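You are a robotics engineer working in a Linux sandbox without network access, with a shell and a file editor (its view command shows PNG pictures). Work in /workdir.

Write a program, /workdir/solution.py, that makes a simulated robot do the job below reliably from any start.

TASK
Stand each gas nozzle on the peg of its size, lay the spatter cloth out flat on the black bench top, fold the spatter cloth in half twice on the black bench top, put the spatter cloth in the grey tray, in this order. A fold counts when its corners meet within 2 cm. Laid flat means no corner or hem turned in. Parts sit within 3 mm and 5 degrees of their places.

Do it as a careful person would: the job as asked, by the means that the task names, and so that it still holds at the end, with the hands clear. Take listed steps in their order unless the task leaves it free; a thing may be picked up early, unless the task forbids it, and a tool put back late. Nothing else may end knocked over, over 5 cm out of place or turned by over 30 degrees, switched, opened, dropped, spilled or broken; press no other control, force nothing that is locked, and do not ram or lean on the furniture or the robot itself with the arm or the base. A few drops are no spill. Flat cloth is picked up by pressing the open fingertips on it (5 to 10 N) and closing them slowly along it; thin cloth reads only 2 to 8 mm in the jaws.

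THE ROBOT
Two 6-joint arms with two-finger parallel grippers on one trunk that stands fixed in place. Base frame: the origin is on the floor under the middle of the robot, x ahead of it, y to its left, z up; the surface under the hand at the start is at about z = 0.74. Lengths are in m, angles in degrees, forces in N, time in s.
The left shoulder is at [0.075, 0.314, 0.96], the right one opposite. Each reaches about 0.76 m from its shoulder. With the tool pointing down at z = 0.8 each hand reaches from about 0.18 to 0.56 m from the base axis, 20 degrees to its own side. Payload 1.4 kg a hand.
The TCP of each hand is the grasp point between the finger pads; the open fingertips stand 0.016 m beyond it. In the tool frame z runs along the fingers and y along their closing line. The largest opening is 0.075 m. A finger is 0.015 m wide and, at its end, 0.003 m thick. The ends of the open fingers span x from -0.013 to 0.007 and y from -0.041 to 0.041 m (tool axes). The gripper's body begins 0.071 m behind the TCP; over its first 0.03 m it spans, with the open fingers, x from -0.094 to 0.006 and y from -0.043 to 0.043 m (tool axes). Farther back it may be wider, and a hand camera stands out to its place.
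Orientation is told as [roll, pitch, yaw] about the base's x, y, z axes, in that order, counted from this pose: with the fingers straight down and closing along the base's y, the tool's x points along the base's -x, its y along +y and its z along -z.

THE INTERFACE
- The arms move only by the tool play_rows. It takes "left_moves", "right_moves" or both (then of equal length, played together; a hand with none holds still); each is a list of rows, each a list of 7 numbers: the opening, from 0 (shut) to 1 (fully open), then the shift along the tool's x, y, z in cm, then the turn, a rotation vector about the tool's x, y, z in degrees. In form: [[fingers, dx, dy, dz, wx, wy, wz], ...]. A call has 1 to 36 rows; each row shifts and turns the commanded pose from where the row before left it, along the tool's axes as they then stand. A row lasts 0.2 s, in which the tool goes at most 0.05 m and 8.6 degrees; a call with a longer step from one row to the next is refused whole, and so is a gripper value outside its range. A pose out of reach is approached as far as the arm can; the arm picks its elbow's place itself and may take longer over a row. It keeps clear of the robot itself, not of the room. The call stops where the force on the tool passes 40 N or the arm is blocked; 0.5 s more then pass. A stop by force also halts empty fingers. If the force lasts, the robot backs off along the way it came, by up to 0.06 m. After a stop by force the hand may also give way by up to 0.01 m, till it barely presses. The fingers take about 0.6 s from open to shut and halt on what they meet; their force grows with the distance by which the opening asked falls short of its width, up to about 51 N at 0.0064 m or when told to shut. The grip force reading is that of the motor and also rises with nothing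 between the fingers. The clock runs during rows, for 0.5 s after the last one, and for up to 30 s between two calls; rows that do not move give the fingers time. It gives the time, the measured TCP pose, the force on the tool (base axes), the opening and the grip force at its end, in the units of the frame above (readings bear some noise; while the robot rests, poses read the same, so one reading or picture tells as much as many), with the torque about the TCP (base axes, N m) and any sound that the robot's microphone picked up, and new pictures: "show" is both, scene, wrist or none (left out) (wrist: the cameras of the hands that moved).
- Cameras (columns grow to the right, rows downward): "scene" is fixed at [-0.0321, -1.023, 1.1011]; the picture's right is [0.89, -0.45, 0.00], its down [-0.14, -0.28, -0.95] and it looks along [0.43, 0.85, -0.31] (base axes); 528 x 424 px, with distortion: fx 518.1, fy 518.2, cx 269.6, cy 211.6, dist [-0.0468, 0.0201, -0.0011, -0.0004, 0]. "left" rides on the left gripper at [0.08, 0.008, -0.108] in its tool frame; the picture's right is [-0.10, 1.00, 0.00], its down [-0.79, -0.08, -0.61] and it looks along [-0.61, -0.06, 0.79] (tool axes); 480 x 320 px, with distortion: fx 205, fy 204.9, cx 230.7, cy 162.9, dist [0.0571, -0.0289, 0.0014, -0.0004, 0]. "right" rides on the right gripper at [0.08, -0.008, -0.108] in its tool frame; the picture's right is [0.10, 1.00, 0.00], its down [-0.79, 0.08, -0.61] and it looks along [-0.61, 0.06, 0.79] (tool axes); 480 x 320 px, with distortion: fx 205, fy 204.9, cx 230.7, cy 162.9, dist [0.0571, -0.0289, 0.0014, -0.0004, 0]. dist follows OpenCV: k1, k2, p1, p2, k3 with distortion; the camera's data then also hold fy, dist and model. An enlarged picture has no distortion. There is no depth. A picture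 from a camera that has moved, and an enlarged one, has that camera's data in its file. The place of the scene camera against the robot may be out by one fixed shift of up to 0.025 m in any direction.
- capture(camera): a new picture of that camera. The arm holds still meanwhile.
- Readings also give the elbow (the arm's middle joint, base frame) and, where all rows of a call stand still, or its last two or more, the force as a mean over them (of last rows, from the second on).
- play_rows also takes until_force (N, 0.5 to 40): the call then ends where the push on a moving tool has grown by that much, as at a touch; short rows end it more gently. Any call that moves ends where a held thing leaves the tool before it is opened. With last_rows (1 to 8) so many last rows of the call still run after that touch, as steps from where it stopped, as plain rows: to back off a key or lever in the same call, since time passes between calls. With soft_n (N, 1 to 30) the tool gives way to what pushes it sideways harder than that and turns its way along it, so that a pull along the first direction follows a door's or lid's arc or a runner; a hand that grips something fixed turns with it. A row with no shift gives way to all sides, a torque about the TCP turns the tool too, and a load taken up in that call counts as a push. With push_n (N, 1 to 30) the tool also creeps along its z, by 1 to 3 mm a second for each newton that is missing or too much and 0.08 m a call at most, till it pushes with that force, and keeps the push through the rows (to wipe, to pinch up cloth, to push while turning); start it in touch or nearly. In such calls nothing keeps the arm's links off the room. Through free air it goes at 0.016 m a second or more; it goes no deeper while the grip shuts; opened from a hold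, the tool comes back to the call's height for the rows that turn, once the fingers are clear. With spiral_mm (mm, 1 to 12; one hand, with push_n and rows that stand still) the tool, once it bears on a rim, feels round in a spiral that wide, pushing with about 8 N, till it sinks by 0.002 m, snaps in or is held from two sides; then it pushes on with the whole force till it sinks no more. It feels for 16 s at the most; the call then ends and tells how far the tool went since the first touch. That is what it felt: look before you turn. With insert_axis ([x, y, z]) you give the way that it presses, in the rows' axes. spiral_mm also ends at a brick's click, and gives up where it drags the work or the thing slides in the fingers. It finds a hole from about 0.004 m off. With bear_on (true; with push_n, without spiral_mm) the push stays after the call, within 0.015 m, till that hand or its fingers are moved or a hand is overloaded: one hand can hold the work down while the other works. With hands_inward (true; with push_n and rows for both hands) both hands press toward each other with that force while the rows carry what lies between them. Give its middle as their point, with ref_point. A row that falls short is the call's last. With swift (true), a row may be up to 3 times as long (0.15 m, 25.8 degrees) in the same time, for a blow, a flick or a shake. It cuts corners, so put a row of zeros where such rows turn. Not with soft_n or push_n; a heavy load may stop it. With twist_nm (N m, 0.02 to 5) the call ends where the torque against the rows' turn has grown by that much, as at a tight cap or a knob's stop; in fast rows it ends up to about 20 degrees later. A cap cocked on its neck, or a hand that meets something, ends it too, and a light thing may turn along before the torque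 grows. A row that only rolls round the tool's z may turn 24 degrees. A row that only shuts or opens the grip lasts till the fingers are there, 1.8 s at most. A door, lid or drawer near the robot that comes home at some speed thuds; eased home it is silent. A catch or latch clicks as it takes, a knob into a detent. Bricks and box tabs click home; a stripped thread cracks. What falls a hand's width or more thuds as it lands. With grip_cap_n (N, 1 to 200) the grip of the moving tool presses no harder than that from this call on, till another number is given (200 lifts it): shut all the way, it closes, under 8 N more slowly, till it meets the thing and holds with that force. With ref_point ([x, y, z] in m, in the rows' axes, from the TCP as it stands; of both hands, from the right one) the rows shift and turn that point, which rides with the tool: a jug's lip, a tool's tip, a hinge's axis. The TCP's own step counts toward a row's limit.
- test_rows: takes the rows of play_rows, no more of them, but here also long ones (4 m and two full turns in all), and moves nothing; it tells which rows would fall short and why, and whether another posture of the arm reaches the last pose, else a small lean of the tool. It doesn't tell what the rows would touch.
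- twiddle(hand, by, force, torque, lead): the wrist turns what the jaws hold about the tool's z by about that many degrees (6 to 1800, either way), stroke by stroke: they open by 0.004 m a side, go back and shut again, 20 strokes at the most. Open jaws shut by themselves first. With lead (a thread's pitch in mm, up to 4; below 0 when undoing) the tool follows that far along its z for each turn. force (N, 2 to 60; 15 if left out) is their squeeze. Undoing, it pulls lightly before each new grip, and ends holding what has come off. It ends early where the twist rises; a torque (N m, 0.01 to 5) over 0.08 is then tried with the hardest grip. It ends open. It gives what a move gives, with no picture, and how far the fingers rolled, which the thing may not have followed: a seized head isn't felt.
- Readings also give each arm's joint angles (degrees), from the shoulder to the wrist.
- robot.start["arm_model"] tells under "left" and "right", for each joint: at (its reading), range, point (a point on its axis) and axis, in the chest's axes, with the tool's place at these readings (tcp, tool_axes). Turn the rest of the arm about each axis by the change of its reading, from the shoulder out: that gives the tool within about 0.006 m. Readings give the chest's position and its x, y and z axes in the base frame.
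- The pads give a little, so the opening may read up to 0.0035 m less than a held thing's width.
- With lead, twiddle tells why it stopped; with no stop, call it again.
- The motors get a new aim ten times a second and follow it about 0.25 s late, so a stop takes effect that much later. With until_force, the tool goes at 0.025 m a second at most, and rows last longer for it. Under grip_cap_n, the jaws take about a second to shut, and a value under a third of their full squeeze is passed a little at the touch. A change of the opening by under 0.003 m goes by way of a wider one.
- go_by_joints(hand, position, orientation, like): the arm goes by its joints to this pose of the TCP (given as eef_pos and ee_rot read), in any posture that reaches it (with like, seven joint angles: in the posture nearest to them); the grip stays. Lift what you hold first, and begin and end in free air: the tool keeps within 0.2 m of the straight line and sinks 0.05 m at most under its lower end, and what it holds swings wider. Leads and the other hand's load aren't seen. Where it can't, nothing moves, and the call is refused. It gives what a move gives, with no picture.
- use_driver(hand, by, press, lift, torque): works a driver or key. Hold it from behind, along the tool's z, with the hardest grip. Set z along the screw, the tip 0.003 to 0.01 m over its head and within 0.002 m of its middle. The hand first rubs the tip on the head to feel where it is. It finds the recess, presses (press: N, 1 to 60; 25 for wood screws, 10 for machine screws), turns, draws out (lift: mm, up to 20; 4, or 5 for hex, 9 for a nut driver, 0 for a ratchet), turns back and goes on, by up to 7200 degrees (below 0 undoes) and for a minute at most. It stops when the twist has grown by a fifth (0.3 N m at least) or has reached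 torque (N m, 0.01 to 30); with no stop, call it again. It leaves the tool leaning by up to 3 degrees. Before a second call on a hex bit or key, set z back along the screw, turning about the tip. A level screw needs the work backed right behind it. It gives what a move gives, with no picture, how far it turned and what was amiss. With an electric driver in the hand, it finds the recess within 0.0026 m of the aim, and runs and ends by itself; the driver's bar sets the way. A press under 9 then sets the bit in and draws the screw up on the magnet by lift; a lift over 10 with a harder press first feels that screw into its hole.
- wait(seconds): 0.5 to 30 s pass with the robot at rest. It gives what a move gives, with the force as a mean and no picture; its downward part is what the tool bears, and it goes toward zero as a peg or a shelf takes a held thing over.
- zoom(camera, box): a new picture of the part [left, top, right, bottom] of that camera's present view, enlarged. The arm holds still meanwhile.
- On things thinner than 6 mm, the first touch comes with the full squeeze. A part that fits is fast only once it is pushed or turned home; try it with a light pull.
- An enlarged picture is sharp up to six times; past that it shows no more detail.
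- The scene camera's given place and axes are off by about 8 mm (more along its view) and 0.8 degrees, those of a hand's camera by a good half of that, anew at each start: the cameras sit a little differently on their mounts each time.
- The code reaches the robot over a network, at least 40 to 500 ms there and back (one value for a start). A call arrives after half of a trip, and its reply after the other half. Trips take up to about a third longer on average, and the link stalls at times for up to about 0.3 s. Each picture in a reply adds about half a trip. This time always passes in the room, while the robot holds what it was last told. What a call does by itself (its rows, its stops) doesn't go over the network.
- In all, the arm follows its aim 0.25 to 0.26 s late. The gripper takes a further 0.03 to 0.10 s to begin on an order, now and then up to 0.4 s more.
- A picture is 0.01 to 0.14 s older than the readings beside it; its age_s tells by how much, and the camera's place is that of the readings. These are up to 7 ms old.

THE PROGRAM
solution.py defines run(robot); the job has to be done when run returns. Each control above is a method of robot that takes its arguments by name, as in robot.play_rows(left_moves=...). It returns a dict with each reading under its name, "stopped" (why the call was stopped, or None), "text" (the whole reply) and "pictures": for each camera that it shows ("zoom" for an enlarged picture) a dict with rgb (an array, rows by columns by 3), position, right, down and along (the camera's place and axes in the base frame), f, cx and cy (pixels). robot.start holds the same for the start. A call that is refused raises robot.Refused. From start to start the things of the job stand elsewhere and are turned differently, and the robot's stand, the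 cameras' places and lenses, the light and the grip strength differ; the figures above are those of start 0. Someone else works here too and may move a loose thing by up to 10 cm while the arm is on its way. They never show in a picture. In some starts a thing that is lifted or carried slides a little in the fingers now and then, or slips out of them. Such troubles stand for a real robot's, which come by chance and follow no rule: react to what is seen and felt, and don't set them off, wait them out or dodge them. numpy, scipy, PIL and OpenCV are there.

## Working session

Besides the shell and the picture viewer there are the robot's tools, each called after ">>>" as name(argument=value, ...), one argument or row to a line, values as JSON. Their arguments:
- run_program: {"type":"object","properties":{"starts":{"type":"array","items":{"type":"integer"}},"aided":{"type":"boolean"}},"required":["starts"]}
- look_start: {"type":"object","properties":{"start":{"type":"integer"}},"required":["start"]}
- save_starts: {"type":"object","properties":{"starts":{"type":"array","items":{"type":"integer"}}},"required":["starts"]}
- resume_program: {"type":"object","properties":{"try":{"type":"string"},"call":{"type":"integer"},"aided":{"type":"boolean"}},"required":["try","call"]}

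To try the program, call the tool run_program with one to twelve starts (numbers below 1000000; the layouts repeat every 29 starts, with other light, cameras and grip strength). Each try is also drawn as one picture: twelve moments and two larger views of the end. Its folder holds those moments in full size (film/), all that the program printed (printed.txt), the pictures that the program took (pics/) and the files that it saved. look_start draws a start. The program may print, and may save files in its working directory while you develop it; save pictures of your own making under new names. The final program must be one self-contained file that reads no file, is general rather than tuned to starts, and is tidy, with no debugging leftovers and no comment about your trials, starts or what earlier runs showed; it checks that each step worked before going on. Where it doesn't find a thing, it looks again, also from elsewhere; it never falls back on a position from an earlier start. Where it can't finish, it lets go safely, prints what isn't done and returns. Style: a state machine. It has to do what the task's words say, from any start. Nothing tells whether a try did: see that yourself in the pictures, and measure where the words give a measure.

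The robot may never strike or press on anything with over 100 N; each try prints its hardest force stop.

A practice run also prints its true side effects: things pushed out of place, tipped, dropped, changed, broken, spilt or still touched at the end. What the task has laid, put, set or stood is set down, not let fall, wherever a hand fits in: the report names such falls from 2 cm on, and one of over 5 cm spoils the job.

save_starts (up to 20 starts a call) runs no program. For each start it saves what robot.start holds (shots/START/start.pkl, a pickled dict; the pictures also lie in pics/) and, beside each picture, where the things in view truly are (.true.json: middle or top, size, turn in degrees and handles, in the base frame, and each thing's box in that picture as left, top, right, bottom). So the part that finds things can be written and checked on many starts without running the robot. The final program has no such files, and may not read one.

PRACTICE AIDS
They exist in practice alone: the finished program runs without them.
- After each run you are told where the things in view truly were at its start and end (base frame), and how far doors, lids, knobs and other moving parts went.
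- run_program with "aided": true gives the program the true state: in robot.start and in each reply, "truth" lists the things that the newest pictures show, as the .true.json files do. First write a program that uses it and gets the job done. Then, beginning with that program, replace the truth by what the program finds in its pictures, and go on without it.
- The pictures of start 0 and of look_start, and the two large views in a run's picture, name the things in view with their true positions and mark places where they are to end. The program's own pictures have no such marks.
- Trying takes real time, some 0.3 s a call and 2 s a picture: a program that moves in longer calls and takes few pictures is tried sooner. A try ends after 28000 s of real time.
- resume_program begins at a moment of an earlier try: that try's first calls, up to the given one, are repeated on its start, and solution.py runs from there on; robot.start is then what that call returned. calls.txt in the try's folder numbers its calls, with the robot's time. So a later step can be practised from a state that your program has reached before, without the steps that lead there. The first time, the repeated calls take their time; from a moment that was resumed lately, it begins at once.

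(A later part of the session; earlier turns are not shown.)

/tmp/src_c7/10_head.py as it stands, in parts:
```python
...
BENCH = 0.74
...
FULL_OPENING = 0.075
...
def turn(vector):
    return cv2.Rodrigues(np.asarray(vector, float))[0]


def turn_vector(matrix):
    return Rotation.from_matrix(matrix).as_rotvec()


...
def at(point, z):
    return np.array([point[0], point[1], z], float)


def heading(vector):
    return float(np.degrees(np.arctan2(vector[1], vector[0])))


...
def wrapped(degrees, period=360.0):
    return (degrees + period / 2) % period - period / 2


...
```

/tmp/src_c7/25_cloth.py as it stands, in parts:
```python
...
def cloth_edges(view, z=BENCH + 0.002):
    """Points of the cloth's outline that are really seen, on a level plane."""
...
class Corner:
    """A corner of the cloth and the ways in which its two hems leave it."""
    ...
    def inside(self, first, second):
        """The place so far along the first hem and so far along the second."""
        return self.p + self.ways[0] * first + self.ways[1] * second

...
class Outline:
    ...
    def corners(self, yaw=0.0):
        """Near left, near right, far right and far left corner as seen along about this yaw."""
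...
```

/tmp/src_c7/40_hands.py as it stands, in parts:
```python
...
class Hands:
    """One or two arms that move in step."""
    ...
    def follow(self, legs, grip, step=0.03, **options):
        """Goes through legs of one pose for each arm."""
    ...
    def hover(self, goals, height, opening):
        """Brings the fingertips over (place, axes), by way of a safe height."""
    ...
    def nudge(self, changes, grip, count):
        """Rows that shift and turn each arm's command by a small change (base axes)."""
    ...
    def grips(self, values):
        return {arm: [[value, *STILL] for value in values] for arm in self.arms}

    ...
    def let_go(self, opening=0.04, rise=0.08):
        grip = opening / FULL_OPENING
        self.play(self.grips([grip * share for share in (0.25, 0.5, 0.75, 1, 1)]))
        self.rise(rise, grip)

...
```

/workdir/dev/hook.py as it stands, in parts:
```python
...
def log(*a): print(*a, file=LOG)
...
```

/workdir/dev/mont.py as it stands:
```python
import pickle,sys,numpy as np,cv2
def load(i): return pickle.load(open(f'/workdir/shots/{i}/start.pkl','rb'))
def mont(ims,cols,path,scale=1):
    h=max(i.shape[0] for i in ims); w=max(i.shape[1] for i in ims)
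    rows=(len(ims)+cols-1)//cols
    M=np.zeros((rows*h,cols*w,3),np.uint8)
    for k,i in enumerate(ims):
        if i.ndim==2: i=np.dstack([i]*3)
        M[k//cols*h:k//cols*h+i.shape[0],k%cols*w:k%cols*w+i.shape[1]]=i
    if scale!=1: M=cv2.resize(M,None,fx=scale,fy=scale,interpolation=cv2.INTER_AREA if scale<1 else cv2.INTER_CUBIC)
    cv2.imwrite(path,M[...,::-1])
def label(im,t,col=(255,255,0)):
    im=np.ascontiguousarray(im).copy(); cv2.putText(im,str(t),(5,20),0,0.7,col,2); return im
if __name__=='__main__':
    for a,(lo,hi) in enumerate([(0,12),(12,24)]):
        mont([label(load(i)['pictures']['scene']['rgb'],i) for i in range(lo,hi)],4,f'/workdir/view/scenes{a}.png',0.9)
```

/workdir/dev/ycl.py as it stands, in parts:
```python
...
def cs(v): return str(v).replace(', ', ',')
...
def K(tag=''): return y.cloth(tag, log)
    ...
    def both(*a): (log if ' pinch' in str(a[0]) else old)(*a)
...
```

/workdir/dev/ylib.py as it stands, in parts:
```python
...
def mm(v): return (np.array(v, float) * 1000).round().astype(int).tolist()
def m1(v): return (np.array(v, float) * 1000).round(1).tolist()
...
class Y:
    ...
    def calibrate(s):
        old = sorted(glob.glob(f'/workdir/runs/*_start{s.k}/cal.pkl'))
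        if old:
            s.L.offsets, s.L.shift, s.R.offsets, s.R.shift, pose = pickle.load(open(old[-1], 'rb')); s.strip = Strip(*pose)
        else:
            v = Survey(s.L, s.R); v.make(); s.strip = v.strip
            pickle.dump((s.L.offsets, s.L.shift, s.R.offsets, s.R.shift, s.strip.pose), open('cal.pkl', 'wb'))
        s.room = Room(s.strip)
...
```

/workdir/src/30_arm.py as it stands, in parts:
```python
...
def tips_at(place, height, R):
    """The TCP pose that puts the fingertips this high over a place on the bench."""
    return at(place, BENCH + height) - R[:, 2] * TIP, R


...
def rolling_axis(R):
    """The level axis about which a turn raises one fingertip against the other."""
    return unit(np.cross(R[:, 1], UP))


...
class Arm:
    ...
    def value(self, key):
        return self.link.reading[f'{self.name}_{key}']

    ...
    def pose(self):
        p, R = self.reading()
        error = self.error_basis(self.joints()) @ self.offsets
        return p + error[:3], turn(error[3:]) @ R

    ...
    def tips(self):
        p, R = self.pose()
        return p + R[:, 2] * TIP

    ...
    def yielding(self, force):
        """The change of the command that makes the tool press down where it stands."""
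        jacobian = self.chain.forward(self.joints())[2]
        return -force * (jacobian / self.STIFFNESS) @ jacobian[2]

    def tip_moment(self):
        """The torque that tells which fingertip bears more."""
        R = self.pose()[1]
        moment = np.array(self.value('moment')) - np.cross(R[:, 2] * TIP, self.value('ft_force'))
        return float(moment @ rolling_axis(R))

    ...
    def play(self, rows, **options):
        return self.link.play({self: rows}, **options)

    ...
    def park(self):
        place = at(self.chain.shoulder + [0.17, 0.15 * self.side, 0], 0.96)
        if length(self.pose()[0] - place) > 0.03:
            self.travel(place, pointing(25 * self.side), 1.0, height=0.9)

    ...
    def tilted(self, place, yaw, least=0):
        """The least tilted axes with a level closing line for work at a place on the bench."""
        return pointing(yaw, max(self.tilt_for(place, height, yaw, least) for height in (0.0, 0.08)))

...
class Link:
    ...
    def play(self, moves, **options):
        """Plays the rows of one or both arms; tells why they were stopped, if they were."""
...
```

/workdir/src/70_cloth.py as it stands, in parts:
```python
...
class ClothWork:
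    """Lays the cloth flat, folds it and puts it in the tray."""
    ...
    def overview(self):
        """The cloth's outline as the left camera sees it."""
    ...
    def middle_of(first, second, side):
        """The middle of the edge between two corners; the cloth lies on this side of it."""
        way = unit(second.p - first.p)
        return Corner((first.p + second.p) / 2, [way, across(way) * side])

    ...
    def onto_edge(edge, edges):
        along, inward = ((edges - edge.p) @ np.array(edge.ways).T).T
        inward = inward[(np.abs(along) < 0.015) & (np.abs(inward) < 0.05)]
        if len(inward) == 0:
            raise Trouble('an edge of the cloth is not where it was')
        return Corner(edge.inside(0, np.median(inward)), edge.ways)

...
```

```bash
cd /workdir; cat src/25_cloth.py; cat dev/y.sh dev/ylib.py dev/ycl.py dev/hook.py
```

```text
# ---------------------------------------------------------------- the bench and the tray

class Room:
    """A map of what stands in the way on the bench: pale things, the tray and the strip."""

    GRID = Grid((0.05, -0.85), (1.0, 0.95), 0.005)

    def __init__(self, strip):
        self.strip, self.tray = strip, None
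        self.pale, self.bare = np.zeros((2, *self.GRID.shape), bool)

    def add(self, view):
        lightness, plain = view.pale()
        lightness, seen = view.from_above(lightness, self.GRID, BENCH)
        plain = seen & (view.from_above(plain.astype(np.uint8), self.GRID, BENCH)[0] > 0)
        pale = (plain & (lightness > 0.5)).astype(np.uint8)
        things = np.zeros_like(pale)
        for contour in cv2.findContours(pale, cv2.RETR_EXTERNAL, cv2.CHAIN_APPROX_SIMPLE)[0]:
            if cv2.contourArea(contour) * self.GRID.step ** 2 > 0.003:
                cv2.fillConvexPoly(things, cv2.convexHull(contour), 1)
        self.pale |= things > 0
        self.bare |= plain & (things == 0) & (np.abs(lightness) < 0.3)

    def clearances(self, low_things=True):
        """A function that gives the distance of points from the things; negative inside."""
        taken = (self.pale & ~self.bare).astype(np.uint8)
        taken = cv2.morphologyEx(taken, cv2.MORPH_OPEN, np.ones((3, 3)))
        taken = cv2.morphologyEx(taken, cv2.MORPH_CLOSE, np.ones((15, 15)))
        boxes = [rectangle(self.strip.p, np.degrees(self.strip.pose[2]), *PLATE[:2])]
        boxes += [self.tray.corners] if self.tray else []
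        for box in boxes if low_things else []:
            cv2.fillConvexPoly(taken, self.GRID.cell(box)[:, ::-1].round().astype(np.int32), 1)
        distances = np.minimum(cv2.distanceTransform(1 - taken, cv2.DIST_L2, 5), 100)
        distances -= cv2.distanceTransform(taken, cv2.DIST_L2, 5)
        return lambda points: self.GRID.step * map_coordinates(
            distances, self.GRID.cell(points).T, order=1, mode='nearest')


class Tray:
    """The tray as a pale square; its way is the axis that points most to the right."""

    def __init__(self, view):
        lightness, plain = view.pale()
        votes = np.where(plain, np.clip(lightness * 4 - 0.8, -0.4, 1), 0)
        size, z = (TRAY_SIDE, TRAY_SIDE), BENCH + TRAY_HEIGHT
        grid = Grid(view.p[:2] - 0.6, view.p[:2] + 0.6, 0.008)
        _, place, yaw = best_box(view, votes, grid, z, size, range(-45, 45, 6))
        grid = Grid(place - 0.24, place + 0.24, 0.003)
        match, self.p, yaw = best_box(view, votes, grid, z, size, np.arange(-6, 7, 1.5) + yaw)
        self.yaw = wrapped(yaw, 90)
        self.way = -across(direction(self.yaw))
        self.corners = rectangle(self.p, self.yaw, *size)
        self.match, self.found = match, match > 0.6


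# ---------------------------------------------------------------- the cloth in the picture

def cloth_mask(view):
    orange = ((view.warmth > 0.14) & (view.redness > 0.28 * view.warmth)
              & (view.redness < 0.85 * view.warmth) & (view.hidden == 0))
    return cv2.morphologyEx(orange.astype(np.uint8), cv2.MORPH_OPEN, np.ones((3, 3)))


def cloth_patches(view, z):
    """The contours of all large pieces of cloth in the picture."""
    contours, _ = cv2.findContours(cloth_mask(view), cv2.RETR_EXTERNAL, cv2.CHAIN_APPROX_NONE)
    least = min(0.01 * view.hidden.size, (0.04 * view.f / (view.p[2] - z)) ** 2)
    return [contour[:, 0] for contour in contours if cv2.contourArea(contour) > least]


def cloth_edges(view, z=BENCH + 0.002):
    """Points of the cloth's outline that are really seen, on a level plane."""
    pixels = np.vstack(cloth_patches(view, z) + [np.zeros((0, 2), int)])
    margin = 2 * int(2 + view.f / 80) + 1
    blind = cv2.dilate(view.hidden, np.ones((margin, margin)))
    blind[:3] = blind[-3:] = blind[:, :3] = blind[:, -3:] = 1
    return view.on_plane(pixels[blind[pixels[:, 1], pixels[:, 0]] == 0], z)[:, :2]


def fitted_line(points, way):
    """A point on the line through the points, and its direction as near as may be to the way."""
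    line = cv2.fitLine(points.astype(np.float32), cv2.DIST_L1, 0, 1e-4, 1e-3).ravel().astype(float)
    return line[2:], line[:2] * np.sign(line[:2] @ way)


class Corner:
    """A corner of the cloth and the ways in which its two hems leave it."""

    def __init__(self, p, ways, blunt=0.0):
        self.p, self.ways, self.blunt = p, ways, blunt

    @property
    def angle(self):
        return float(np.degrees(np.arccos(np.clip(self.ways[0] @ self.ways[1], -1, 1))))

    def inside(self, first, second):
        """The place so far along the first hem and so far along the second."""
        return self.p + self.ways[0] * first + self.ways[1] * second

    def on_outline(self, edges, within=0.04, span=(0.006, 0.05)):
        """This corner as these outline points show it, or None."""
        near = edges[np.linalg.norm(edges - self.p, axis=1) < within + span[1]]
        if len(near) < 10:
            return None
        tip = near[np.argmin(near @ (self.ways[0] + self.ways[1]))]
        offsets = edges - tip
        distances = np.linalg.norm(offsets, axis=1)
        lines = []
        for way, other in (self.ways, self.ways[::-1]):
            hem = edges[(distances > span[0]) & (distances < span[1])
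                        & (offsets @ way > offsets @ other)]
            if len(hem) < 5 or np.ptp(hem @ way) < 0.012:
                return None
            lines.append(fitted_line(hem, way))
        corner = Corner(tip, [way for _, way in lines])
        if length(tip - self.p) > within or not 50 < corner.angle < 130:
            return None
        normals = np.array([across(way) for _, way in lines])
        crossing = np.linalg.solve(normals, [across(way) @ point for point, way in lines])
        corner.blunt = float(np.linalg.norm(near - crossing, axis=1).min())
        corner.p = crossing if corner.blunt < 0.006 else tip
        return corner

    def on_cloth(self, view, within=0.05):
        """This corner where it lies on top of other cloth, found by its hems' shadows, or None."""
        grid = Grid(self.p - 0.12, self.p + 0.12, 0.001)
        inner = cv2.erode(cloth_mask(view), np.ones((9, 9))).astype(np.float32)
        light, seen = view.from_above(view.light, grid, BENCH + 0.004)
        inner = view.from_above(inner, grid, BENCH + 0.004)[0] * seen
        around = (cv2.GaussianBlur(light * inner, (0, 0), 4)
                  / (cv2.GaussianBlur(inner, (0, 0), 4) + 1e-3))
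        dark = (around - cv2.GaussianBlur(light, (0, 0), 0.8)) * (inner > 0.99)
        dark = np.clip(dark / np.sqrt((dark ** 2).sum() / (inner.sum() + 1) + 1e-12), -1.0, 1.0)
        steps = np.arange(-within, within, grid.step)
        places = self.p + np.stack(np.meshgrid(steps, steps), -1).reshape(-1, 2)
        scores, ways = [], []
        for way in self.ways:
            trials = [direction(heading(way) + off) for off in range(-18, 19, 2)]
            lines = np.array([map_coordinates(
                dark, grid.cell(places[:, None] + np.linspace(0.002, 0.06, 30)[:, None] * trial).T,
                order=1).mean(0) for trial in trials])
            scores.append(lines.max(0))
            ways.append(np.array(trials)[lines.argmax(0)])
        best = np.argmax(np.sqrt(np.maximum(scores, 0)).sum(0))
        corner = Corner(places[best], [way[best] for way in ways])
        corner.score = [score[best] for score in scores]
        return corner if min(corner.score) > 0.2 else None


class Outline:
    """The cloth's outline on the bench, from views of one camera."""

    GRID = Grid((0.05, -0.85), (0.95, 0.6), 0.002)

    def __init__(self, views, z=BENCH + 0.002):
        cloth, seen = np.zeros((2, *self.GRID.shape), bool)
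        for view in views:
            mask = np.zeros_like(view.hidden)
            cv2.drawContours(mask, [patch[:, None] for patch in cloth_patches(view, z)], -1, 1, -1)
            mask, shown = view.from_above(mask, self.GRID, z)
            cloth |= shown & (mask > 0)
            seen |= shown
        _, labels, boxes, _ = cv2.connectedComponentsWithStats(
            cv2.dilate(cloth.astype(np.uint8), np.ones((25, 25))))
        self.found = len(boxes) > 1
        if not self.found:
            return
        cloth &= labels == 1 + boxes[1:, 4].argmax()
        points = self.GRID.place(np.argwhere(cloth)).astype(np.float32)
        self.hull = cv2.convexHull(points)[:, 0].astype(float)
        self.area = cv2.contourArea(self.hull.astype(np.float32))
        edges = np.vstack([cloth_edges(view, z) for view in views])
        low, high = self.hull.min(0) - 0.01, self.hull.max(0) + 0.01
        self.edges = edges[((edges > low) & (edges < high)).all(1)]
        blind = cv2.dilate((~seen).astype(np.uint8), np.ones((7, 7)))
        self.whole = not blind[tuple(self.GRID.cell(self.polygon()).round().astype(int).T)].any()

    def polygon(self):
        return cv2.approxPolyDP(self.hull.astype(np.float32), 0.012, True)[:, 0].astype(float)

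    def corners(self, yaw=0.0):
        """Near left, near right, far right and far left corner as seen along about this yaw."""
        middle, size, angle = cv2.minAreaRect(self.hull.astype(np.float32))
        quarters = round((yaw - angle) / 90)
        box = rectangle(middle, angle + 90 * quarters, *(size[::-1] if quarters % 2 else size))
        corners = []
        for k, (sideways, lengthways) in enumerate([(1, 3), (0, 2), (3, 1), (2, 0)]):
            guess = Corner(box[k], [unit(box[sideways] - box[k]), unit(box[lengthways] - box[k])])
            corner = guess.on_outline(self.edges, 0.07, (0.025, 0.09))
            if corner is None:
                guess.blunt = float(np.linalg.norm(self.hull - guess.p, axis=1).min())
            corners.append(corner or guess)
        return corners

    def long_hem(self):
        """The best square corner, and where the other end of its long hem lies if turned in."""
        polygon, options = self.polygon(), []
        for k, vertex in enumerate(polygon):
            ways = [unit(polygon[(k + step) % len(polygon)] - vertex) for step in (1, -1)]
            for guess in (Corner(vertex, ways), Corner(vertex, ways[::-1])):
                corner = guess.on_outline(self.edges, 0.03, (0.01, 0.14))
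                if corner is not None:
                    opposite = np.linalg.norm(self.hull - corner.inside(LONG, SHORT), axis=1).min()
                    options.append((abs(corner.angle - 90) / 200 + opposite, corner))
        if not options:
            return None
        free = min(options, key=lambda option: option[0])[1]
        inward = across(free.ways[0]) * np.sign(across(free.ways[0]) @ free.ways[1])
        along, deep = ((self.edges - free.p) @ way for way in (free.ways[0], inward))
        hem_end = along[np.abs(deep) < 0.01].max()
        crease = self.edges[(deep > 0.015) & (deep < 0.15) & (along > hem_end - 0.03)]
        if len(crease) < 5:
            return None
        origin, way = fitted_line(crease, inward)
        ways = [mirrored(hem, np.zeros(2), way) for hem in (-free.ways[0], inward)]
        return free, Corner(mirrored(free.inside(LONG, 0), origin, way), ways)
#!/bin/bash
# y.sh experiment.py : lib + hook + ylib + experiment
cd /workdir; python - <<P > /tmp/model.py
import pickle; print('MODEL =',repr(pickle.load(open('shots/0/start.pkl','rb'))['arm_model']))
P
cat src/[1-8]*.py dev/hook.py /tmp/model.py dev/ylib.py $1 > solution.py; python -m py_compile solution.py

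import glob, re
def mm(v): return (np.array(v, float) * 1000).round().astype(int).tolist()
def m1(v): return (np.array(v, float) * 1000).round(1).tolist()
def wrap(cls, name, after=None, before=None):
    f = getattr(cls, name)
    def g(self, *a, **k):
        if before: before(self, *a, **k)
        r = f(self, *a, **k)
        if after: after(self, r, *a, **k)
        return r
    setattr(cls, name, g)
class Y:
    def __init__(s, robot):
        s.spy = Spy(robot); s.link = Link(s.spy)
        s.L, s.R = Arm(s.link, 'left'), Arm(s.link, 'right')
        s.k = int(re.findall(r'start(\d+)', os.getcwd())[-1])
    def calibrate(s):
        old = sorted(glob.glob(f'/workdir/runs/*_start{s.k}/cal.pkl'))
        if old:
            s.L.offsets, s.L.shift, s.R.offsets, s.R.shift, pose = pickle.load(open(old[-1], 'rb')); s.strip = Strip(*pose)
        else:
            v = Survey(s.L, s.R); v.make(); s.strip = v.strip
            pickle.dump((s.L.offsets, s.L.shift, s.R.offsets, s.R.shift, s.strip.pose), open('cal.pkl', 'wb'))
        s.room = Room(s.strip)
    def cloth(s, tag='', say=both):
        s.link.picture('scene'); c = s.spy.thing('spatter'); k = np.array(c['own_corners'])
        d = lambda i, j: mm(k[i, :2] - k[j, :2])
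        if tag.startswith('f1'): t = f'gaps {d(0,3)} {d(1,2)}'
        elif tag.startswith('f2'): t = f'max {max(mm([length(a-b) for a in k for b in k]))} 0-1 {d(0,1)} 3-2 {d(3,2)} 0-3 {d(0,3)} 1-2 {d(1,2)}'
        else: t = f'sides {mm([length(k[i] - k[i-3]) for i in range(4)])} c0 {mm(k[0]-[0,0,.74])}'
        say(f'#{s.spy.n}', tag, t, c['lies_open'], mm(c['top_z'] - .74)); log('   corners', mm(k))
        return k
def run(robot):
    global y
    y = Y(robot)
    try: go(y)
    except Trouble as t: both(f'#{y.spy.n} TROUBLE', t); log(traceback.format_exc())
    except Exception: both(traceback.format_exc()[-900:])
    y.spy.save(); both('real', round(time.time() - T0))
def pinch_note(h, r, goals, *a, **k):
    both(f'#{y.spy.n} pinch', [(arm.name[0], m1(arm.width)) for arm in h.arms])
    log('   tips off', [mm(arm.tips() - at(g[0], BENCH)) for arm, g in zip(h.arms, goals)])
wrap(Hands, 'pinch', pinch_note)
def nozzles(y):
    N = NozzleWork(y.L, y.strip, y.room); y.R.park(); st = {}
    def chosen(n, r): st['n'] = y.spy.n; st['t'] = f"{r[0]} t{round(np.degrees(np.arccos(-r[1][2,2])))} y{round(heading(rolling_axis(r[1])))},{round(heading(rolling_axis(r[2])))}"
    wrap(NozzleWork, 'choose', chosen)
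    def aimed(n, r, size, *a): f, h, d = n.seen; st['t'] += f" w{m1(y.L.width - 2 * nozzle_radius(size))} cam{mm(f.x[:3])} {f.share:.1f} in{m1(d)} {h.share:.1f}"
    wrap(NozzleWork, 'aim', aimed)
    def inserted(n, r, home, R): st['t'] += f" end{m1(y.L.pose()[0] - home)} F{y.L.value('ft_force')[2]} c{y.spy.n - st['m']}"
    wrap(NozzleWork, 'insert', inserted, lambda *a: st.update(m=y.spy.n))
    N.search(); both('found', sorted(N.loose), y.spy.n)
    for _ in range(8):
        if len(N.seated) == 6: break
        try:
            if not N.loose: N.search()
            if not N.loose: break
            N.move_one(); both(f"#{st['n']}", st['t'], f'{N.sat.share:.1f}')
        except Trouble as t:
            both(f"#{st['n']}", st['t'], 'TROUBLE', t); N.search()
    y.L.park()
def cloth(y, upto=9):
    W = ClothWork(y.L, y.R, y.room); y.L.park(); W.find_tray()
    for k in range(4):
        O = W.overview(); c = O.corners()
        if k: both('  seen', mm(W.sides(c)), mm([q.blunt for q in c]), W.is_flat(O))
        if W.is_flat(O) or k == 3: break
        W.lay_flat(O); y.cloth('laid')
    if upto < 1 or O.area < .9 * LONG * SHORT: return
    W.fold(c, W.FIRST_FOLD, SHORT, False); y.cloth('f1'); both('  used', mm(W.note['used']), 'moved', mm(np.subtract(W.note['far2'], W.note['far'])))
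    c = W.overview().corners(); both('  seen', mm(W.sides(c)))
    if upto < 2: return
    W.turn_round(c); y.cloth('f1 turned')
    c = W.overview().corners(); both('  seen', mm(W.sides(c)), mm(c[0].p), mm(c[3].p))
    W.fold(c, W.SECOND_FOLD, LONG, True); y.cloth('f2'); both('  moved', mm(np.subtract(W.note['far2'], W.note['far'])))
    c = W.packet(); both('  seen', mm(W.sides(c)))
    if W.line_up(c): y.cloth('f2 slid'); c = W.packet()
    W.put_in_tray(c); y.R.look(); y.R.park(); y.cloth('f2 tray')
def tsides(k): return np.array([length((k[i] - k[i-3])[:2]) for i in range(4)])
def short(k): return mm(tsides(k) - [LONG, SHORT] * 2)
def tflat(k): return min(short(k)) > -10
def cs(v): return str(v).replace(', ', ',')
def gaps(k):
    d = lambda i, j: cs(mm(k[i, :2] - k[j, :2]))
    return f'{d(0,3)}{d(1,2)}'
def gaps2(k):
    d = lambda i, j: cs(mm(k[i, :2] - k[j, :2]))
    return f'max {max(mm([length(a-b) for a in k for b in k]))} 0-1{d(0,1)} 3-2{d(3,2)} 0-3{d(0,3)} 1-2{d(1,2)} z{cs(mm(k[:,2]-.74))}'
def K(tag=''): return y.cloth(tag, log)
def pn(h, r, goals, *a, **k): y.pw = cs([m1(arm.width) for arm in h.arms]); y.pws.append(y.pw)
def setup(y):
    y.pws = []
    global both
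    old = both
    def both(*a): (log if ' pinch' in str(a[0]) else old)(*a)
    wrap(Hands, 'pinch', pn)
    y.calibrate(); W = ClothWork(y.L, y.R, y.room); y.L.park(); W.find_tray()
    def carried(w, r, hands, legs, *a):
        if legs[-1][0][0][2] > .9:
            k = K('hang'); y.hang = k, [a.tips() for a in hands.arms], [round(np.degrees(np.arccos(-a.pose()[1][2, 2]))) for a in hands.arms]
            log('  hang', mm(y.hang[1]), y.hang[2])
    wrap(ClothWork, 'carry', carried)
    def letting(h, *a):
        for arm in h.arms: arm.look([arm.tips()], .06)
        y.held = K('held')
    wrap(Hands, 'let_go', before=letting)
    return W
def flatten(W, passes=4):
    for n in range(passes):
        O = W.overview(); c = O.corners()
        if n and tflat(k): return c
        y.pws.clear()
        try:
            W.lay_flat(O); k0 = K('laid'); h, t, tl = y.hang
            s = f"#{y.spy.n} {''.join(y.pws)} hang{cs(mm([t[0][2]-h[3,2], t[1][2]-h[2,2]]))} dx{cs(mm([h[3,0]-t[0][0], h[2,0]-t[1][0]]))} t{tl[0]} laid{cs(short(k0))}"
            try: W.smooth()
            except Trouble as t: s += ' nosmooth'
            k = K('smoothed'); both(s, cs(short(k)), mm(y.spy.thing('spatter')['top_z'] - .74))
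        except Trouble as t:
            both(f'#{y.spy.n} T', t); W.hands.let_go(); k = K()
    return W.overview().corners()
def second(W, c):
    W.turn_round(c); k = K('turned'); both(f'#{y.spy.n} turned', gaps(k), mm(k[0]), mm(k[2]))
    c = W.overview().corners(); log('  seen', mm(W.sides(c)))
    y.pws.clear(); W.fold_second(c); k = K('f2'); h = y.hang[0]
    both(f'#{y.spy.n} f2', y.pws, 'imb', cs([v and round(v * 1000) for v in W.note]), 'hangz', cs(mm(h[:, 2] - .74)), gaps2(k))
    c = W.packet(k[0, :2] - [.11, .08]).corners(); log('  seen', mm(W.sides(c)))
    W.put_in_tray(c); y.R.look(); y.R.park(); both(f'#{y.spy.n} tray', y.pws[-1], gaps2(K()))


# ================================================================ dev hook
import pickle, time, sys, traceback, os
np.set_printoptions(precision=4, suppress=True, linewidth=200)
LOG = open('log.txt', 'w', buffering=1)
T0 = time.time()
MODEL = None
def log(*a): print(*a, file=LOG)
def both(*a): log(*a); print(*a, flush=True)
class Spy:
    def __init__(s, robot):
        s.robot, s.Refused = robot, robot.Refused
        s.start = dict(robot.start); s.n = 0; s.pics = []; s.last = s.start
        s.truth = {}; s.note(s.start)
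        if 'arm_model' not in s.start:
            s.start['arm_model'] = MODEL
    def note(s, r):
        for t in r.get('truth') or []:
            s.truth[t['name'] + (' floor' if t['name'] == 'grey tray' and 'top' in t else '')] = t
    def thing(s, n):
        for k, t in s.truth.items():
            if k.startswith(n): return t
    def __getattr__(s, name):
        f = getattr(s.robot, name)
        def call(**kw):
            r = f(**kw); s.n += 1; s.note(r)
            if 'time_s' in r: s.last = r
            opt = {k: (len(v) if k.endswith('moves') else v) for k, v in kw.items()}
            txt = ''
            if name in ('play_rows', 'wait', 'go_by_joints'):
                for h in ('left', 'right'):
                    if h + '_moves' in kw or name == 'wait' or kw.get('hand') == h:
                        txt += f" | {h[0]} {r[h+'_eef_pos']} {r[h+'_ee_rot']} F{r[h+'_ft_force']} w{r[h+'_gripper_width']} {r[h+'_finger_force']}"
                x = {k: v for k, v in r.items() if not k.startswith(('left_', 'right_', 'chest', 'time_s', 'text', 'truth', 'pictures')) and v and 'joints allow' not in k}
                if x: txt += f' {x}'
            log(f"#{s.n} t={s.last.get('time_s')} {name} {opt}{txt}")
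            for cam, p in (r.get('pictures') or {}).items():
                s.pics.append(dict(p, n=s.n, cam=kw.get('camera', cam), box=kw.get('box'), truth=r.get('truth'),
                                   state={k: v for k, v in s.last.items() if k not in ('pictures', 'text', 'arm_model', 'truth')}))
            return r
        return call
    def save(s):
        pickle.dump(s.pics, open('log.pkl', 'wb'))
def draw_strip(view, strip, name):
    im = cv2.resize(view.rgb, None, fx=2, fy=2, interpolation=cv2.INTER_CUBIC)
    for body in [PLATE_BODY] + PEG_HEADS:
        pts, _ = outline(view, body, view.R.T @ strip.R, view.R.T @ (strip.p - view.p), 4)
        if len(pts):
            for u in view.pixels(pts @ strip.R.T + strip.p): cv2.circle(im, tuple(int(a) for a in np.clip(u * 2 + .5, -9, 9999)), 1, (255, 0, 255), -1)
    im[cv2.resize(view.hidden, None, fx=2, fy=2) > 0] //= 2
    cv2.imwrite(name, im[..., ::-1])
```

```bash
cd /workdir; cat dev/y10.py; cat dev/y4.py; ls dev; ls runs | tail -30
```

```text
exec(open('/workdir/dev/ycl.py').read())
def variant(tag, options):
    f = f'/workdir/dev/var_{tag}.txt'; n = int(open(f).read()) if os.path.exists(f) else 0
    open(f, 'w').write(str(n + 1)); both('variant', options[n % len(options)]); return options[n % len(options)]
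def edge_take(W, arm, edge, pinch, z):
    hands = Hands(arm)
    for attempt in range(3):
        R = arm.tilted(edge.p, heading(edge.ways[0]))
        hands.hover([pinch.goal(edge, R)], 0.075, pinch.opening)
        edge = W.onto_edge(edge, cloth_edges(W.look(arm, [at(edge.p, BENCH)], 0.07), BENCH + z))
        hands.pinch([pinch.goal(edge, R)], pinch.opening, 8.0 + attempt, pinch.top)
        if pinch.holds(arm): return edge, R
        hands.let_go(pinch.opening, 0.04)
    raise Trouble('no hold')
def go(y):
    h, apex, share = variant('y10b', [(.055, 0, .5), (.055, .13, .5)])
    y.calibrate(); W = ClothWork(y.L, y.R, y.room); arm = y.L; H = Hands(arm)
    c = W.overview().corners()
    edge = W.middle_of(c[0], c[3], -1); goal = W.middle_of(c[1], c[2], 1); way = unit(goal.p - edge.p); total = length(goal.p - edge.p)
    pinch = EdgePinch(.04, .032, 2); pinch.holds = lambda a: a.width > .003
    edge, R = edge_take(W, arm, edge, pinch, .003); arm.look(); both('gripped', gaps(K()))
    t0 = arm.tips()[:2]; P = lambda s, z: [arm.stretched(t0 + way * s, z, R)]
    H.go([P(.005, .02), P(.04, h)], 0, .015); arm.look(); K('up')
    end = total - 2 * pinch.bite + .012 + .008
    if apex: H.go([P(.1, .85 * apex), P(end * .5, apex)], 0, .02)
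    else: H.go([P(end * .5, h)], 0, .02)
    both(mm(K('half'))); arm.look()
    H.go([P(end * .72, apex * .8)] * (apex > 0) + [P(end - .05, h), P(end - .02, (h + .02) / 2), P(end, .018)], 0, .02); both('held', gaps2(K())); arm.look()
    H.let_go(.03, .1); arm.look(); arm.park(); k = K(); both('f2', gaps2(k), mm(y.spy.thing('spatter')['top_z'] - .74))
    W.packet(k[1, :2] - [.09, -.11])
SEED = 0
def creep(arm, v):
    R = arm.reading()[1]; arm.play([[0.0, *(R.T @ np.array(v) * 100), 0, 0, 0]])
NAMES = dict(zip(SIZES, 'ten thirteen sixteen nineteen twenty-two twenty-five'.split()))
def true_off(N, size):
    y.L.look(); T = y.spy.pics[-1]['truth']
    t = [t for t in T if t['name'].startswith(NAMES[size] + ' millimetre gas')]
    if not t: return None
    t = t[0]; c = np.array(t.get('centre', t.get('middle')))
    return m1(c - N.strip.seat(size) - UP * nozzle_height(size) / 2), t.get('tilt')
def insert(N, home, R, size, off):
    arm = y.L; top = home + UP * PEG_HEIGHT + off; n0 = y.spy.n
    E = lambda: top - arm.pose()[0]
    arm.move(top + UP * .01, R, step=.004, tries=1)
    for k in range(12):
        e = E(); dz = np.clip(e[2] + .0025, -.002, .001)
        if length(e[:2]) < .0007 and dz > -.001: break
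        creep(arm, at(np.clip(.55 * e, -.002, .002), dz))
    log('   above', m1(-E()), true_off(N, size)); s = f'a{k}'
    z0, sent = arm.pose()[0][2], 0.0
    lag = lambda: arm.pose()[0][2] - z0 + sent
    for k in range(12):
        creep(arm, at(.5 * E(), -.0015)); sent += .0015
        if lag() > .004 or E()[2] > .006: break
    t = true_off(N, size); log('   touch', m1(-E()), t, m1(lag())); s += f' e{m1(-E())} T{t}'
    if E()[2] < .006:
        zc = arm.pose()[0][2]
        pts = [np.zeros(2)] + [direction(a) * .0015 for a in range(0, 360, 60)] + [direction(a) * .003 for a in range(0, 360, 30)]
        for i, q in enumerate(pts):
            for _ in range(3):
                e = E()[:2] + q
                if length(e) < .0006 and _: break
                dz = -.001 if arm.value('ft_force')[2] < 3 else .0007 if arm.value('ft_force')[2] > 7 else 0
                creep(arm, at(np.clip(.7 * e, -.0015, .0015), dz))
                if arm.pose()[0][2] < zc - .003: break
            log('   pt', i, m1(q), m1(-E()), true_off(N, size) if size in (25, 13) else '')
            if arm.pose()[0][2] < zc - .003: break
        s += f' pt{i}'
    for k in range(8):
        z = arm.pose()[0][2]; creep(arm, [0, 0, -.003])
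        if arm.value('ft_force')[2] > 8 and z - arm.pose()[0][2] < .001: break
    t = true_off(N, size); log('   end', m1(arm.pose()[0] - home), t)
    both(size, f't{round(np.degrees(np.arccos(-R[2,2])))}', s.replace(', ', ','), f'z{m1(arm.pose()[0] - home)[2]} Tz{t and t[0][2]} c{y.spy.n - n0}')
    return (arm.pose()[0] - home)[2] < .007
def put(N, size, R, foot, axis):
    arm = N.arm; home = N.strip.seat(size) - R @ foot
    arm.travel(home + UP * 0.065, R, height=0.84)
    for k in range(2):
        N.holds(size)
        arm.move(home + UP * (PEG_HEIGHT + 0.018), R, step=0.012, within=0.004, tries=2); N.holds(size)
        home, R = N.aim(size, foot, axis)
        if insert(N, home, R, size, np.zeros(3)): break
    N.release(size)
def nozzles2(y):
    NozzleWork.put = put
    N = NozzleWork(y.L, y.strip, y.room); y.R.park(); N.search()
    for _ in range(7):
        if len(N.seated) == 6: break
        try:
            if not N.loose: N.search()
            if not N.loose: break
            N.move_one()
        except Trouble as t:
            both(f"#{y.spy.n}", 'TROUBLE', t); N.search()
    y.L.park()
def go(y):
    y.calibrate(); nozzles2(y)
ab.py
base.py
cal1.py
cal2.py
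cal21.pkl
cal3.pkl
cal3.py
cal4.py
cal5.py
cal6.py
cal7.py
cal8.py
cal9.py
cals
crop.py
e1.py
e2.py
e3.py
fit0.py
hook.py
last.sh
lg.py
lib.py
m.py
mont.py
off.py
pk.py
plot.py
st1.py
st2.py
summ.py
tr.py
var
var_y10.txt
var_y10b.txt
vis.py
x.sh
x1.py
x10.py
x11.py
x12.py
x13.py
x14.py
x15.py
x16.py
x2.py
x3.py
x4.py
x5.py
x6.py
x7.py
x8.py
x9.py
xlib.py
y.sh
y1.py
y10.py
y2.py
y3.py
y4.py
y5.py
y6.py
y7.py
y8.py
y9.py
ycl.py
ylib.py
041_start2
042_start1
042_start20
042_start26
042_start6
043_start1
043_start10
043_start14
043_start16
043_start21
043_start24
043_start3
043_start5
044_start1
044_start10
044_start14
044_start16
044_start2
044_start21
044_start24
044_start3
044_start5
044_start9
045_start24
046_start24
047_start24
048_start24
049_start24
050_start24
051_start24
```

```bash
cd /workdir; cat > dev/y11.py <<'E'
exec(open('/workdir/dev/ycl.py').read())
def variant(tag, options):
    f = f'/workdir/dev/var_{tag}.txt'; n = int(open(f).read()) if os.path.exists(f) else 0
    open(f, 'w').write(str(n + 1)); return options[n % len(options)]
def st(arm): return f"w{m1(arm.width)} F{arm.value('ft_force')[2]} M{arm.tip_moment():.2f} z{m1(arm.tips()[2]-BENCH)} r{np.degrees(arm.pose()[1][2,1]):.1f}"
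def trial(W, arm, edge, op, bite, rise, force, pics=True):
    H = Hands(arm); R = arm.tilted(edge.p, wrapped(heading(edge.ways[0]), 180))
    H.hover([(edge.inside(0, bite - op / 2), R)], .075, op)
    edge = W.onto_edge(edge, cloth_edges(W.look(arm, [at(edge.p, BENCH)], 0.07), BENCH + .003))
    inward = edge.ways[1]
    R = turn(rolling_axis(R) * rise / op * np.sign(R[:2, 1] @ inward)) @ R
    place = edge.inside(0, bite - op / 2); grip = op / FULL_OPENING
    for height, step in ((0.04, 0.03), (0.012, 0.015), (0.012, 0.015)):
        H.follow([[tips_at(place, .002 + height, R)]], grip, step)
    gap = np.r_[tips_at(place, .002, R)[0] - arm.pose()[0], turn_vector(R @ arm.pose()[1].T)]
    press = arm.yielding(force)
    H.play(H.nudge([gap], grip, 4), H.nudge([press], grip, 6), H.grips([grip] * 2))
    for _ in range(3):
        lack = force - arm.value('ft_force')[2]
        if abs(lack) < 2: break
        H.play(H.nudge([arm.yielding(np.clip(lack, -6, 6))], grip, 2), H.grips([grip]))
    out = [st(arm)]
    look = lambda: arm.look([arm.tips()], .04)
    look()
    for goal in (bite + .002, bite * .6, bite * .3, 0):
        n = int((arm.width - goal) / .0045) + 1
        H.play(H.grips(list(np.linspace(arm.width, goal, n + 1)[1:].clip(0, FULL_OPENING) / FULL_OPENING) + [goal / FULL_OPENING]))
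        out.append(st(arm)); look()
    H.play(H.nudge([-press], 0.0, 3)); H.rise(.05, 0); look()
    both(arm.name, op, bite, rise, force); both(' ', '\n  '.join(out), '\n ', st(arm), cs(mm(K()[:, 2] - .74)))
    H.rise(-.04, 0); H.let_go(op, .08)
def go(y):
    op, bite, rise, force = variant('y11', [(.045, .033, .002, 8), (.045, .033, .005, 12)])
    y.calibrate(); W = ClothWork(y.L, y.R, y.room)
    k = K(); both(mm(k)); c = W.overview().corners(); y.L.park()
    e = W.middle_of(c[1], c[2], 1); trial(W, y.R, Corner(e.inside(.04, 0), e.ways), op, bite, rise, force); y.R.park()
    e = W.middle_of(c[2], c[3], 1); trial(W, y.L, Corner(e.inside(.17, 0), e.ways), op, bite, rise, force)
E
dev/y.sh dev/y11.py; rm -f dev/var_y11.txt; cat dev/pk.py | head -40
```

```text
#!/usr/bin/env python3
# pk.py out cols scale run:idx,idx,... (indices into log.pkl pictures, negative ok; 'all' or a:b)
import sys,pickle,cv2,glob
sys.path.insert(0,'/workdir/dev')
from mont import mont,label
out,cols,sc=sys.argv[1],int(sys.argv[2]),float(sys.argv[3]); ims=[]
for a in sys.argv[4:]:
    run,sel=a.split('=')
    P=pickle.load(open(f'/workdir/runs/{run}/log.pkl','rb'))
    if ':' in sel: lo,hi=sel.split(':'); S=P[int(lo or 0):int(hi) if hi else None]
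    elif sel[0]=='#': S=[p for p in P if p['n'] in map(int,sel[1:].split(','))]
    else: S=[P[int(i)] for i in sel.split(',')]
    for p in S:
        im=p['rgb']
        if im.shape[0]!=320: im=cv2.resize(im,(int(im.shape[1]*320/im.shape[0]),320),interpolation=cv2.INTER_AREA)
        ims.append(label(im.copy(),f"{run.split('start')[-1]} #{p['n']} {p['cam'][0]}"))
mont(ims,cols,f'/workdir/view/{out}.png',sc)
```

>>> resume_program(
  try="044_start24",
  call=90,
  aided=true,
)

```text
start 24: the program ran to its end; ended at 244 s after 53 calls; force stops 0; side effects: none; picture: runs/052_start24/film.png
truly, at the start (base frame, m): ten millimetre gas nozzle middle [0.445, 0.476, 0.756], turned -54.0 degrees; thirteen millimetre gas nozzle middle [0.465, 0.385, 0.758], turned 42.0 degrees; sixteen millimetre gas nozzle middle [0.304, 0.328, 0.759], turned -142.0 degrees; nineteen millimetre gas nozzle middle [0.616, 0.382, 0.761], turned 107.0 degrees; twenty-two millimetre gas nozzle middle [0.546, 0.419, 0.762], turned 110.0 degrees; twenty-five millimetre gas nozzle middle [0.381, 0.366, 0.763], turned -153.0 degrees; spatter cloth middle [0.501, -0.042, 0.745], its own corners [[0.464, -0.07, 0.744], [0.352, -0.252, 0.741], [0.384, -0.123, 0.742], [0.686, 0.163, 0.765]], 52% lying open; black bench top top [0.6, -0.03, 0.74], turned -90.0 degrees; grey tray top [0.484, -0.429, 0.744], turned -70.0 degrees; grey tray middle [0.484, -0.429, 0.757], turned -70.0 degrees; wide bush middle [0.445, 0.79, 0.757], turned -90.0 degrees
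truly, at the end (base frame, m): ten millimetre gas nozzle middle [0.445, 0.476, 0.756], turned -54.0 degrees; thirteen millimetre gas nozzle middle [0.465, 0.385, 0.758], turned 42.0 degrees; sixteen millimetre gas nozzle middle [0.304, 0.328, 0.759], turned -142.0 degrees; nineteen millimetre gas nozzle middle [0.616, 0.382, 0.761], turned 107.0 degrees; twenty-two millimetre gas nozzle middle [0.546, 0.419, 0.762], turned 110.0 degrees; twenty-five millimetre gas nozzle middle [0.381, 0.366, 0.763], turned -153.0 degrees; spatter cloth middle [0.39, -0.026, 0.743], its own corners [[0.466, 0.2, 0.741], [0.462, -0.238, 0.741], [0.465, -0.223, 0.744], [0.491, 0.177, 0.741]], 52% lying open; black bench top top [0.6, -0.03, 0.74], turned -90.0 degrees; grey tray top [0.484, -0.429, 0.744], turned -70.0 degrees; grey tray middle [0.484, -0.429, 0.757], turned -70.0 degrees; nozzle leaflet middle [0.811, 0.309, 0.873], turned -92.0 degrees
[[451, 219, 741], [459, -222, 741], [465, -230, 743], [464, 207, 741]]
right 0.045 0.033 0.002 8
  w44.9 F7.1 M-0.07 z-2.9 r2.3
  w35.0 F7.4 M0.10 z-3.0 r2.4
  w19.0 F0.8 M-0.01 z-0.4 r3.6
  w9.5 F1.1 M-0.02 z-0.5 r3.4
  w2.2 F1.4 M0.01 z-0.2 r3.6 
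  w2.2 F-1.1 M-0.04 z55.5 r3.9 [1,2,75,1]
left 0.045 0.033 0.002 8
  w44.7 F9.0 M0.06 z-1.3 r-2.9
  w35.0 F10.3 M-0.20 z-1.4 r-3.1
  w19.4 F10.0 M-0.06 z-1.4 r-4.1
  w10.9 F10.6 M-0.04 z-1.1 r-4.1
  w2.4 F10.4 M-0.03 z-0.8 r-3.9 
  w2.2 F0.0 M0.05 z35.6 r-4.4 [1,1,4,38]
real 222
```

```bash
cd /workdir; python dev/pk.py a 4 0.9 052_start24=-17:-1 ; python - <<'E'
import pickle
P=pickle.load(open('/workdir/runs/052_start24/log.pkl','rb'))
print([(p['n'],p['cam']) for p in P])
E
```

```text
[(1, 'left'), (2, 'right'), (3, 'scene'), (6, 'left'), (7, 'left'), (10, 'right'), (15, 'right'), (17, 'right'), (19, 'right'), (21, 'right'), (23, 'right'), (26, 'right'), (27, 'scene'), (33, 'left'), (38, 'left'), (40, 'left'), (42, 'left'), (44, 'left'), (46, 'left'), (49, 'left'), (50, 'scene')]
```

View /workdir/view/a.png

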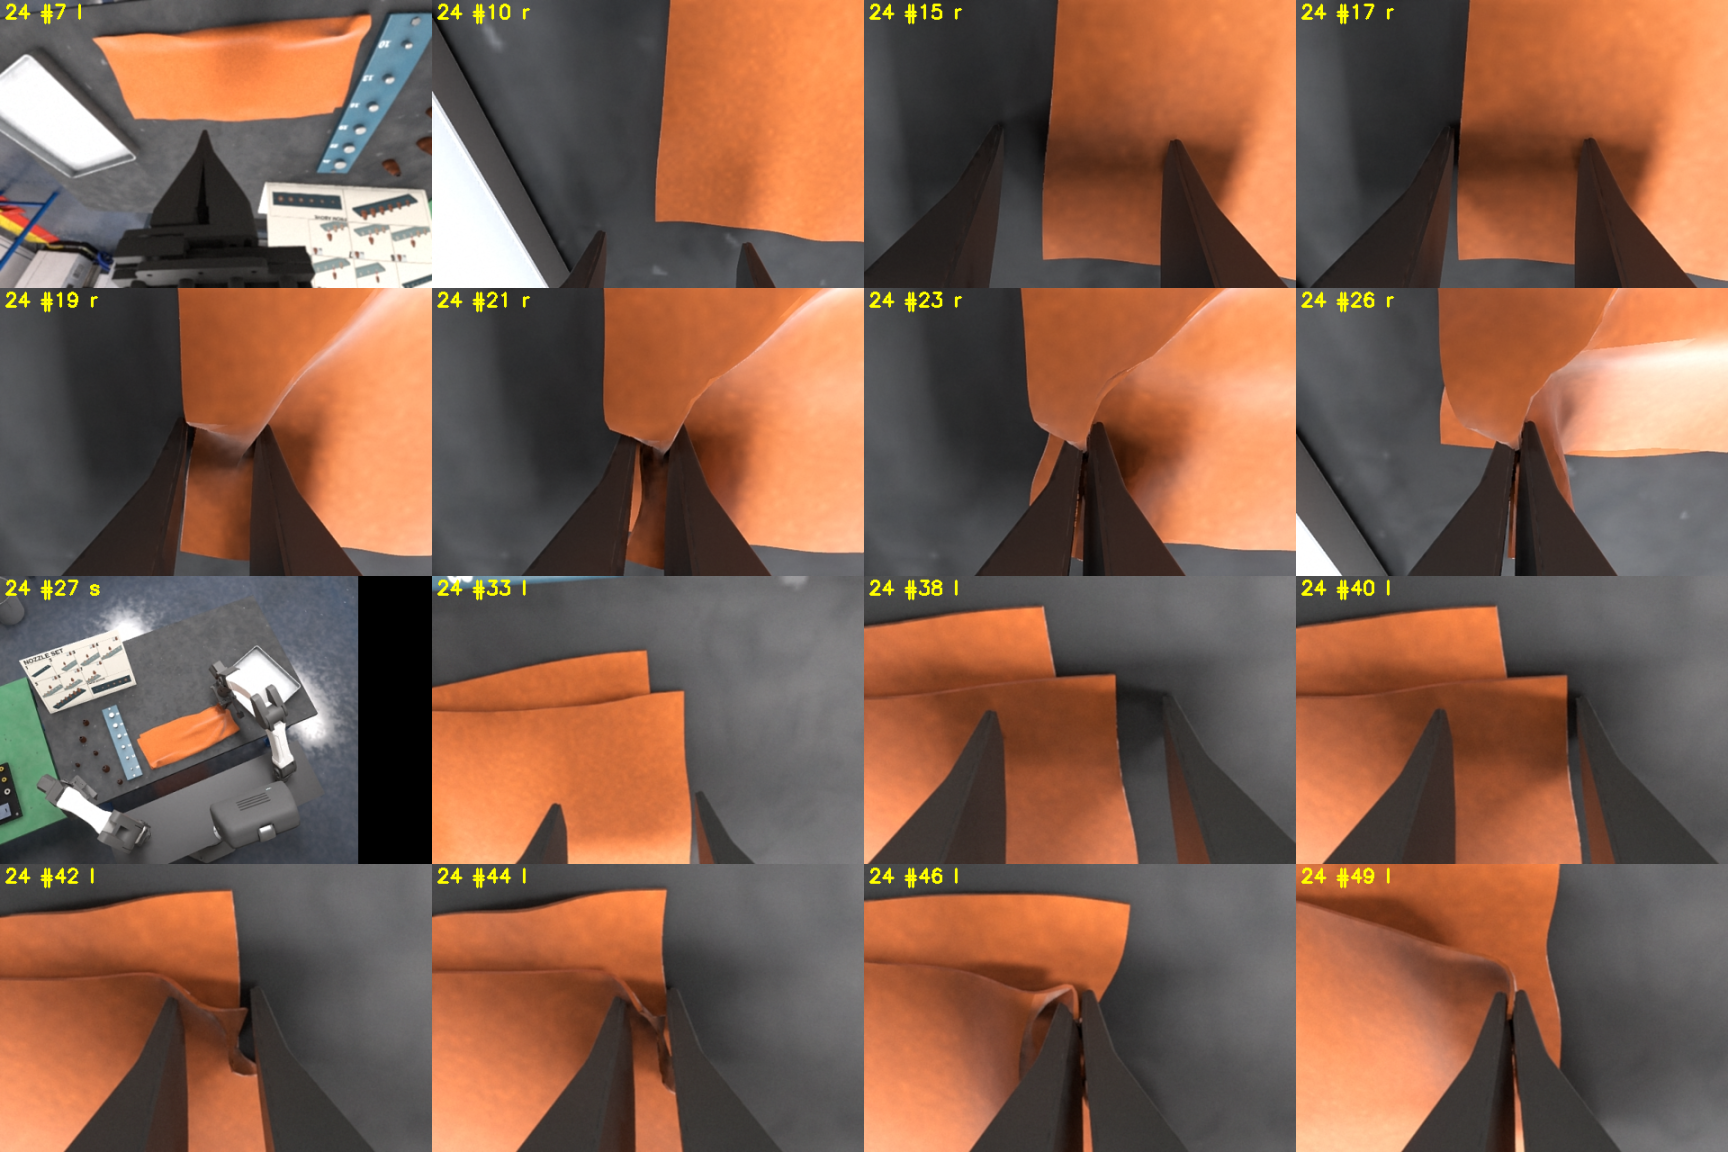

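```bash
cd /workdir; cat > dev/y11.py <<'E'
exec(open('/workdir/dev/ycl.py').read())
def variant(tag, options):
    f = f'/workdir/dev/var_{tag}.txt'; n = int(open(f).read()) if os.path.exists(f) else 0
    open(f, 'w').write(str(n + 1)); return options[n % len(options)]
def st(arm): return f"w{m1(arm.width)} F{arm.value('ft_force')[2]} M{arm.tip_moment():.2f} z{m1(arm.tips()[2]-BENCH)} r{np.degrees(arm.pose()[1][2,1]):.1f}"
def trial(W, arm, edge, op, bite, rise, force, share=1.0):
    H = Hands(arm); R = arm.tilted(edge.p, wrapped(heading(edge.ways[0]), 180))
    H.hover([(edge.inside(0, bite - op / 2), R)], .075, op)
    edge = W.onto_edge(edge, cloth_edges(W.look(arm, [at(edge.p, BENCH)], 0.07), BENCH + .002))
    inward = edge.ways[1]
    R = turn(rolling_axis(R) * rise / op * np.sign(R[:2, 1] @ inward)) @ R
    place = edge.inside(0, bite - op / 2); grip = op / FULL_OPENING
    press, = H.press([(place, R)], op, force, .002)
    out = [st(arm)]
    look = lambda: arm.look([arm.tips()], .04)
    look()
    for goal in (op * .7, op * .4, 0):
        n = int((arm.width - goal) / .0045) + 1
        rows = H.nudge([np.r_[inward * share * (arm.width - goal) / 2, 0, 0, 0, 0]], 0, n)[arm]
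        rows = [[g, *r[1:]] for g, r in zip(np.linspace(arm.width, goal, n + 1)[1:].clip(0, FULL_OPENING) / FULL_OPENING, rows)]
        H.play({arm: rows}, H.grips([goal / FULL_OPENING] * 2))
        out.append(st(arm) + f' d{mm((arm.tips()[:2] - place) @ inward)}'); look()
    H.play(H.nudge([-press], 0.0, 3)); H.rise(.05, 0); look()
    both(arm.name, op, bite, rise, force); both(' ', '\n  '.join(out), '\n ', st(arm), cs(mm(K()[:, 2] - .74)))
    H.rise(-.04, 0); H.let_go(op, .08)
def go(y):
    a, b = variant('y11', [((.06, .054, .002, 9), (.05, .055, .001, 9)), ((.06, .054, .004, 14), (.05, .055, .002, 14))])
    y.calibrate(); W = ClothWork(y.L, y.R, y.room)
    c = W.overview().corners()
    e = W.middle_of(c[0], c[3], -1); trial(W, y.L, Corner(e.inside(.05, 0), e.ways), *b); y.L.park()
    e = W.middle_of(c[1], c[2], 1); trial(W, y.R, Corner(e.inside(.05, 0), e.ways), *a)
E
dev/y.sh dev/y11.py; rm -f dev/var_y11.txt
```

```text
(no output)
```

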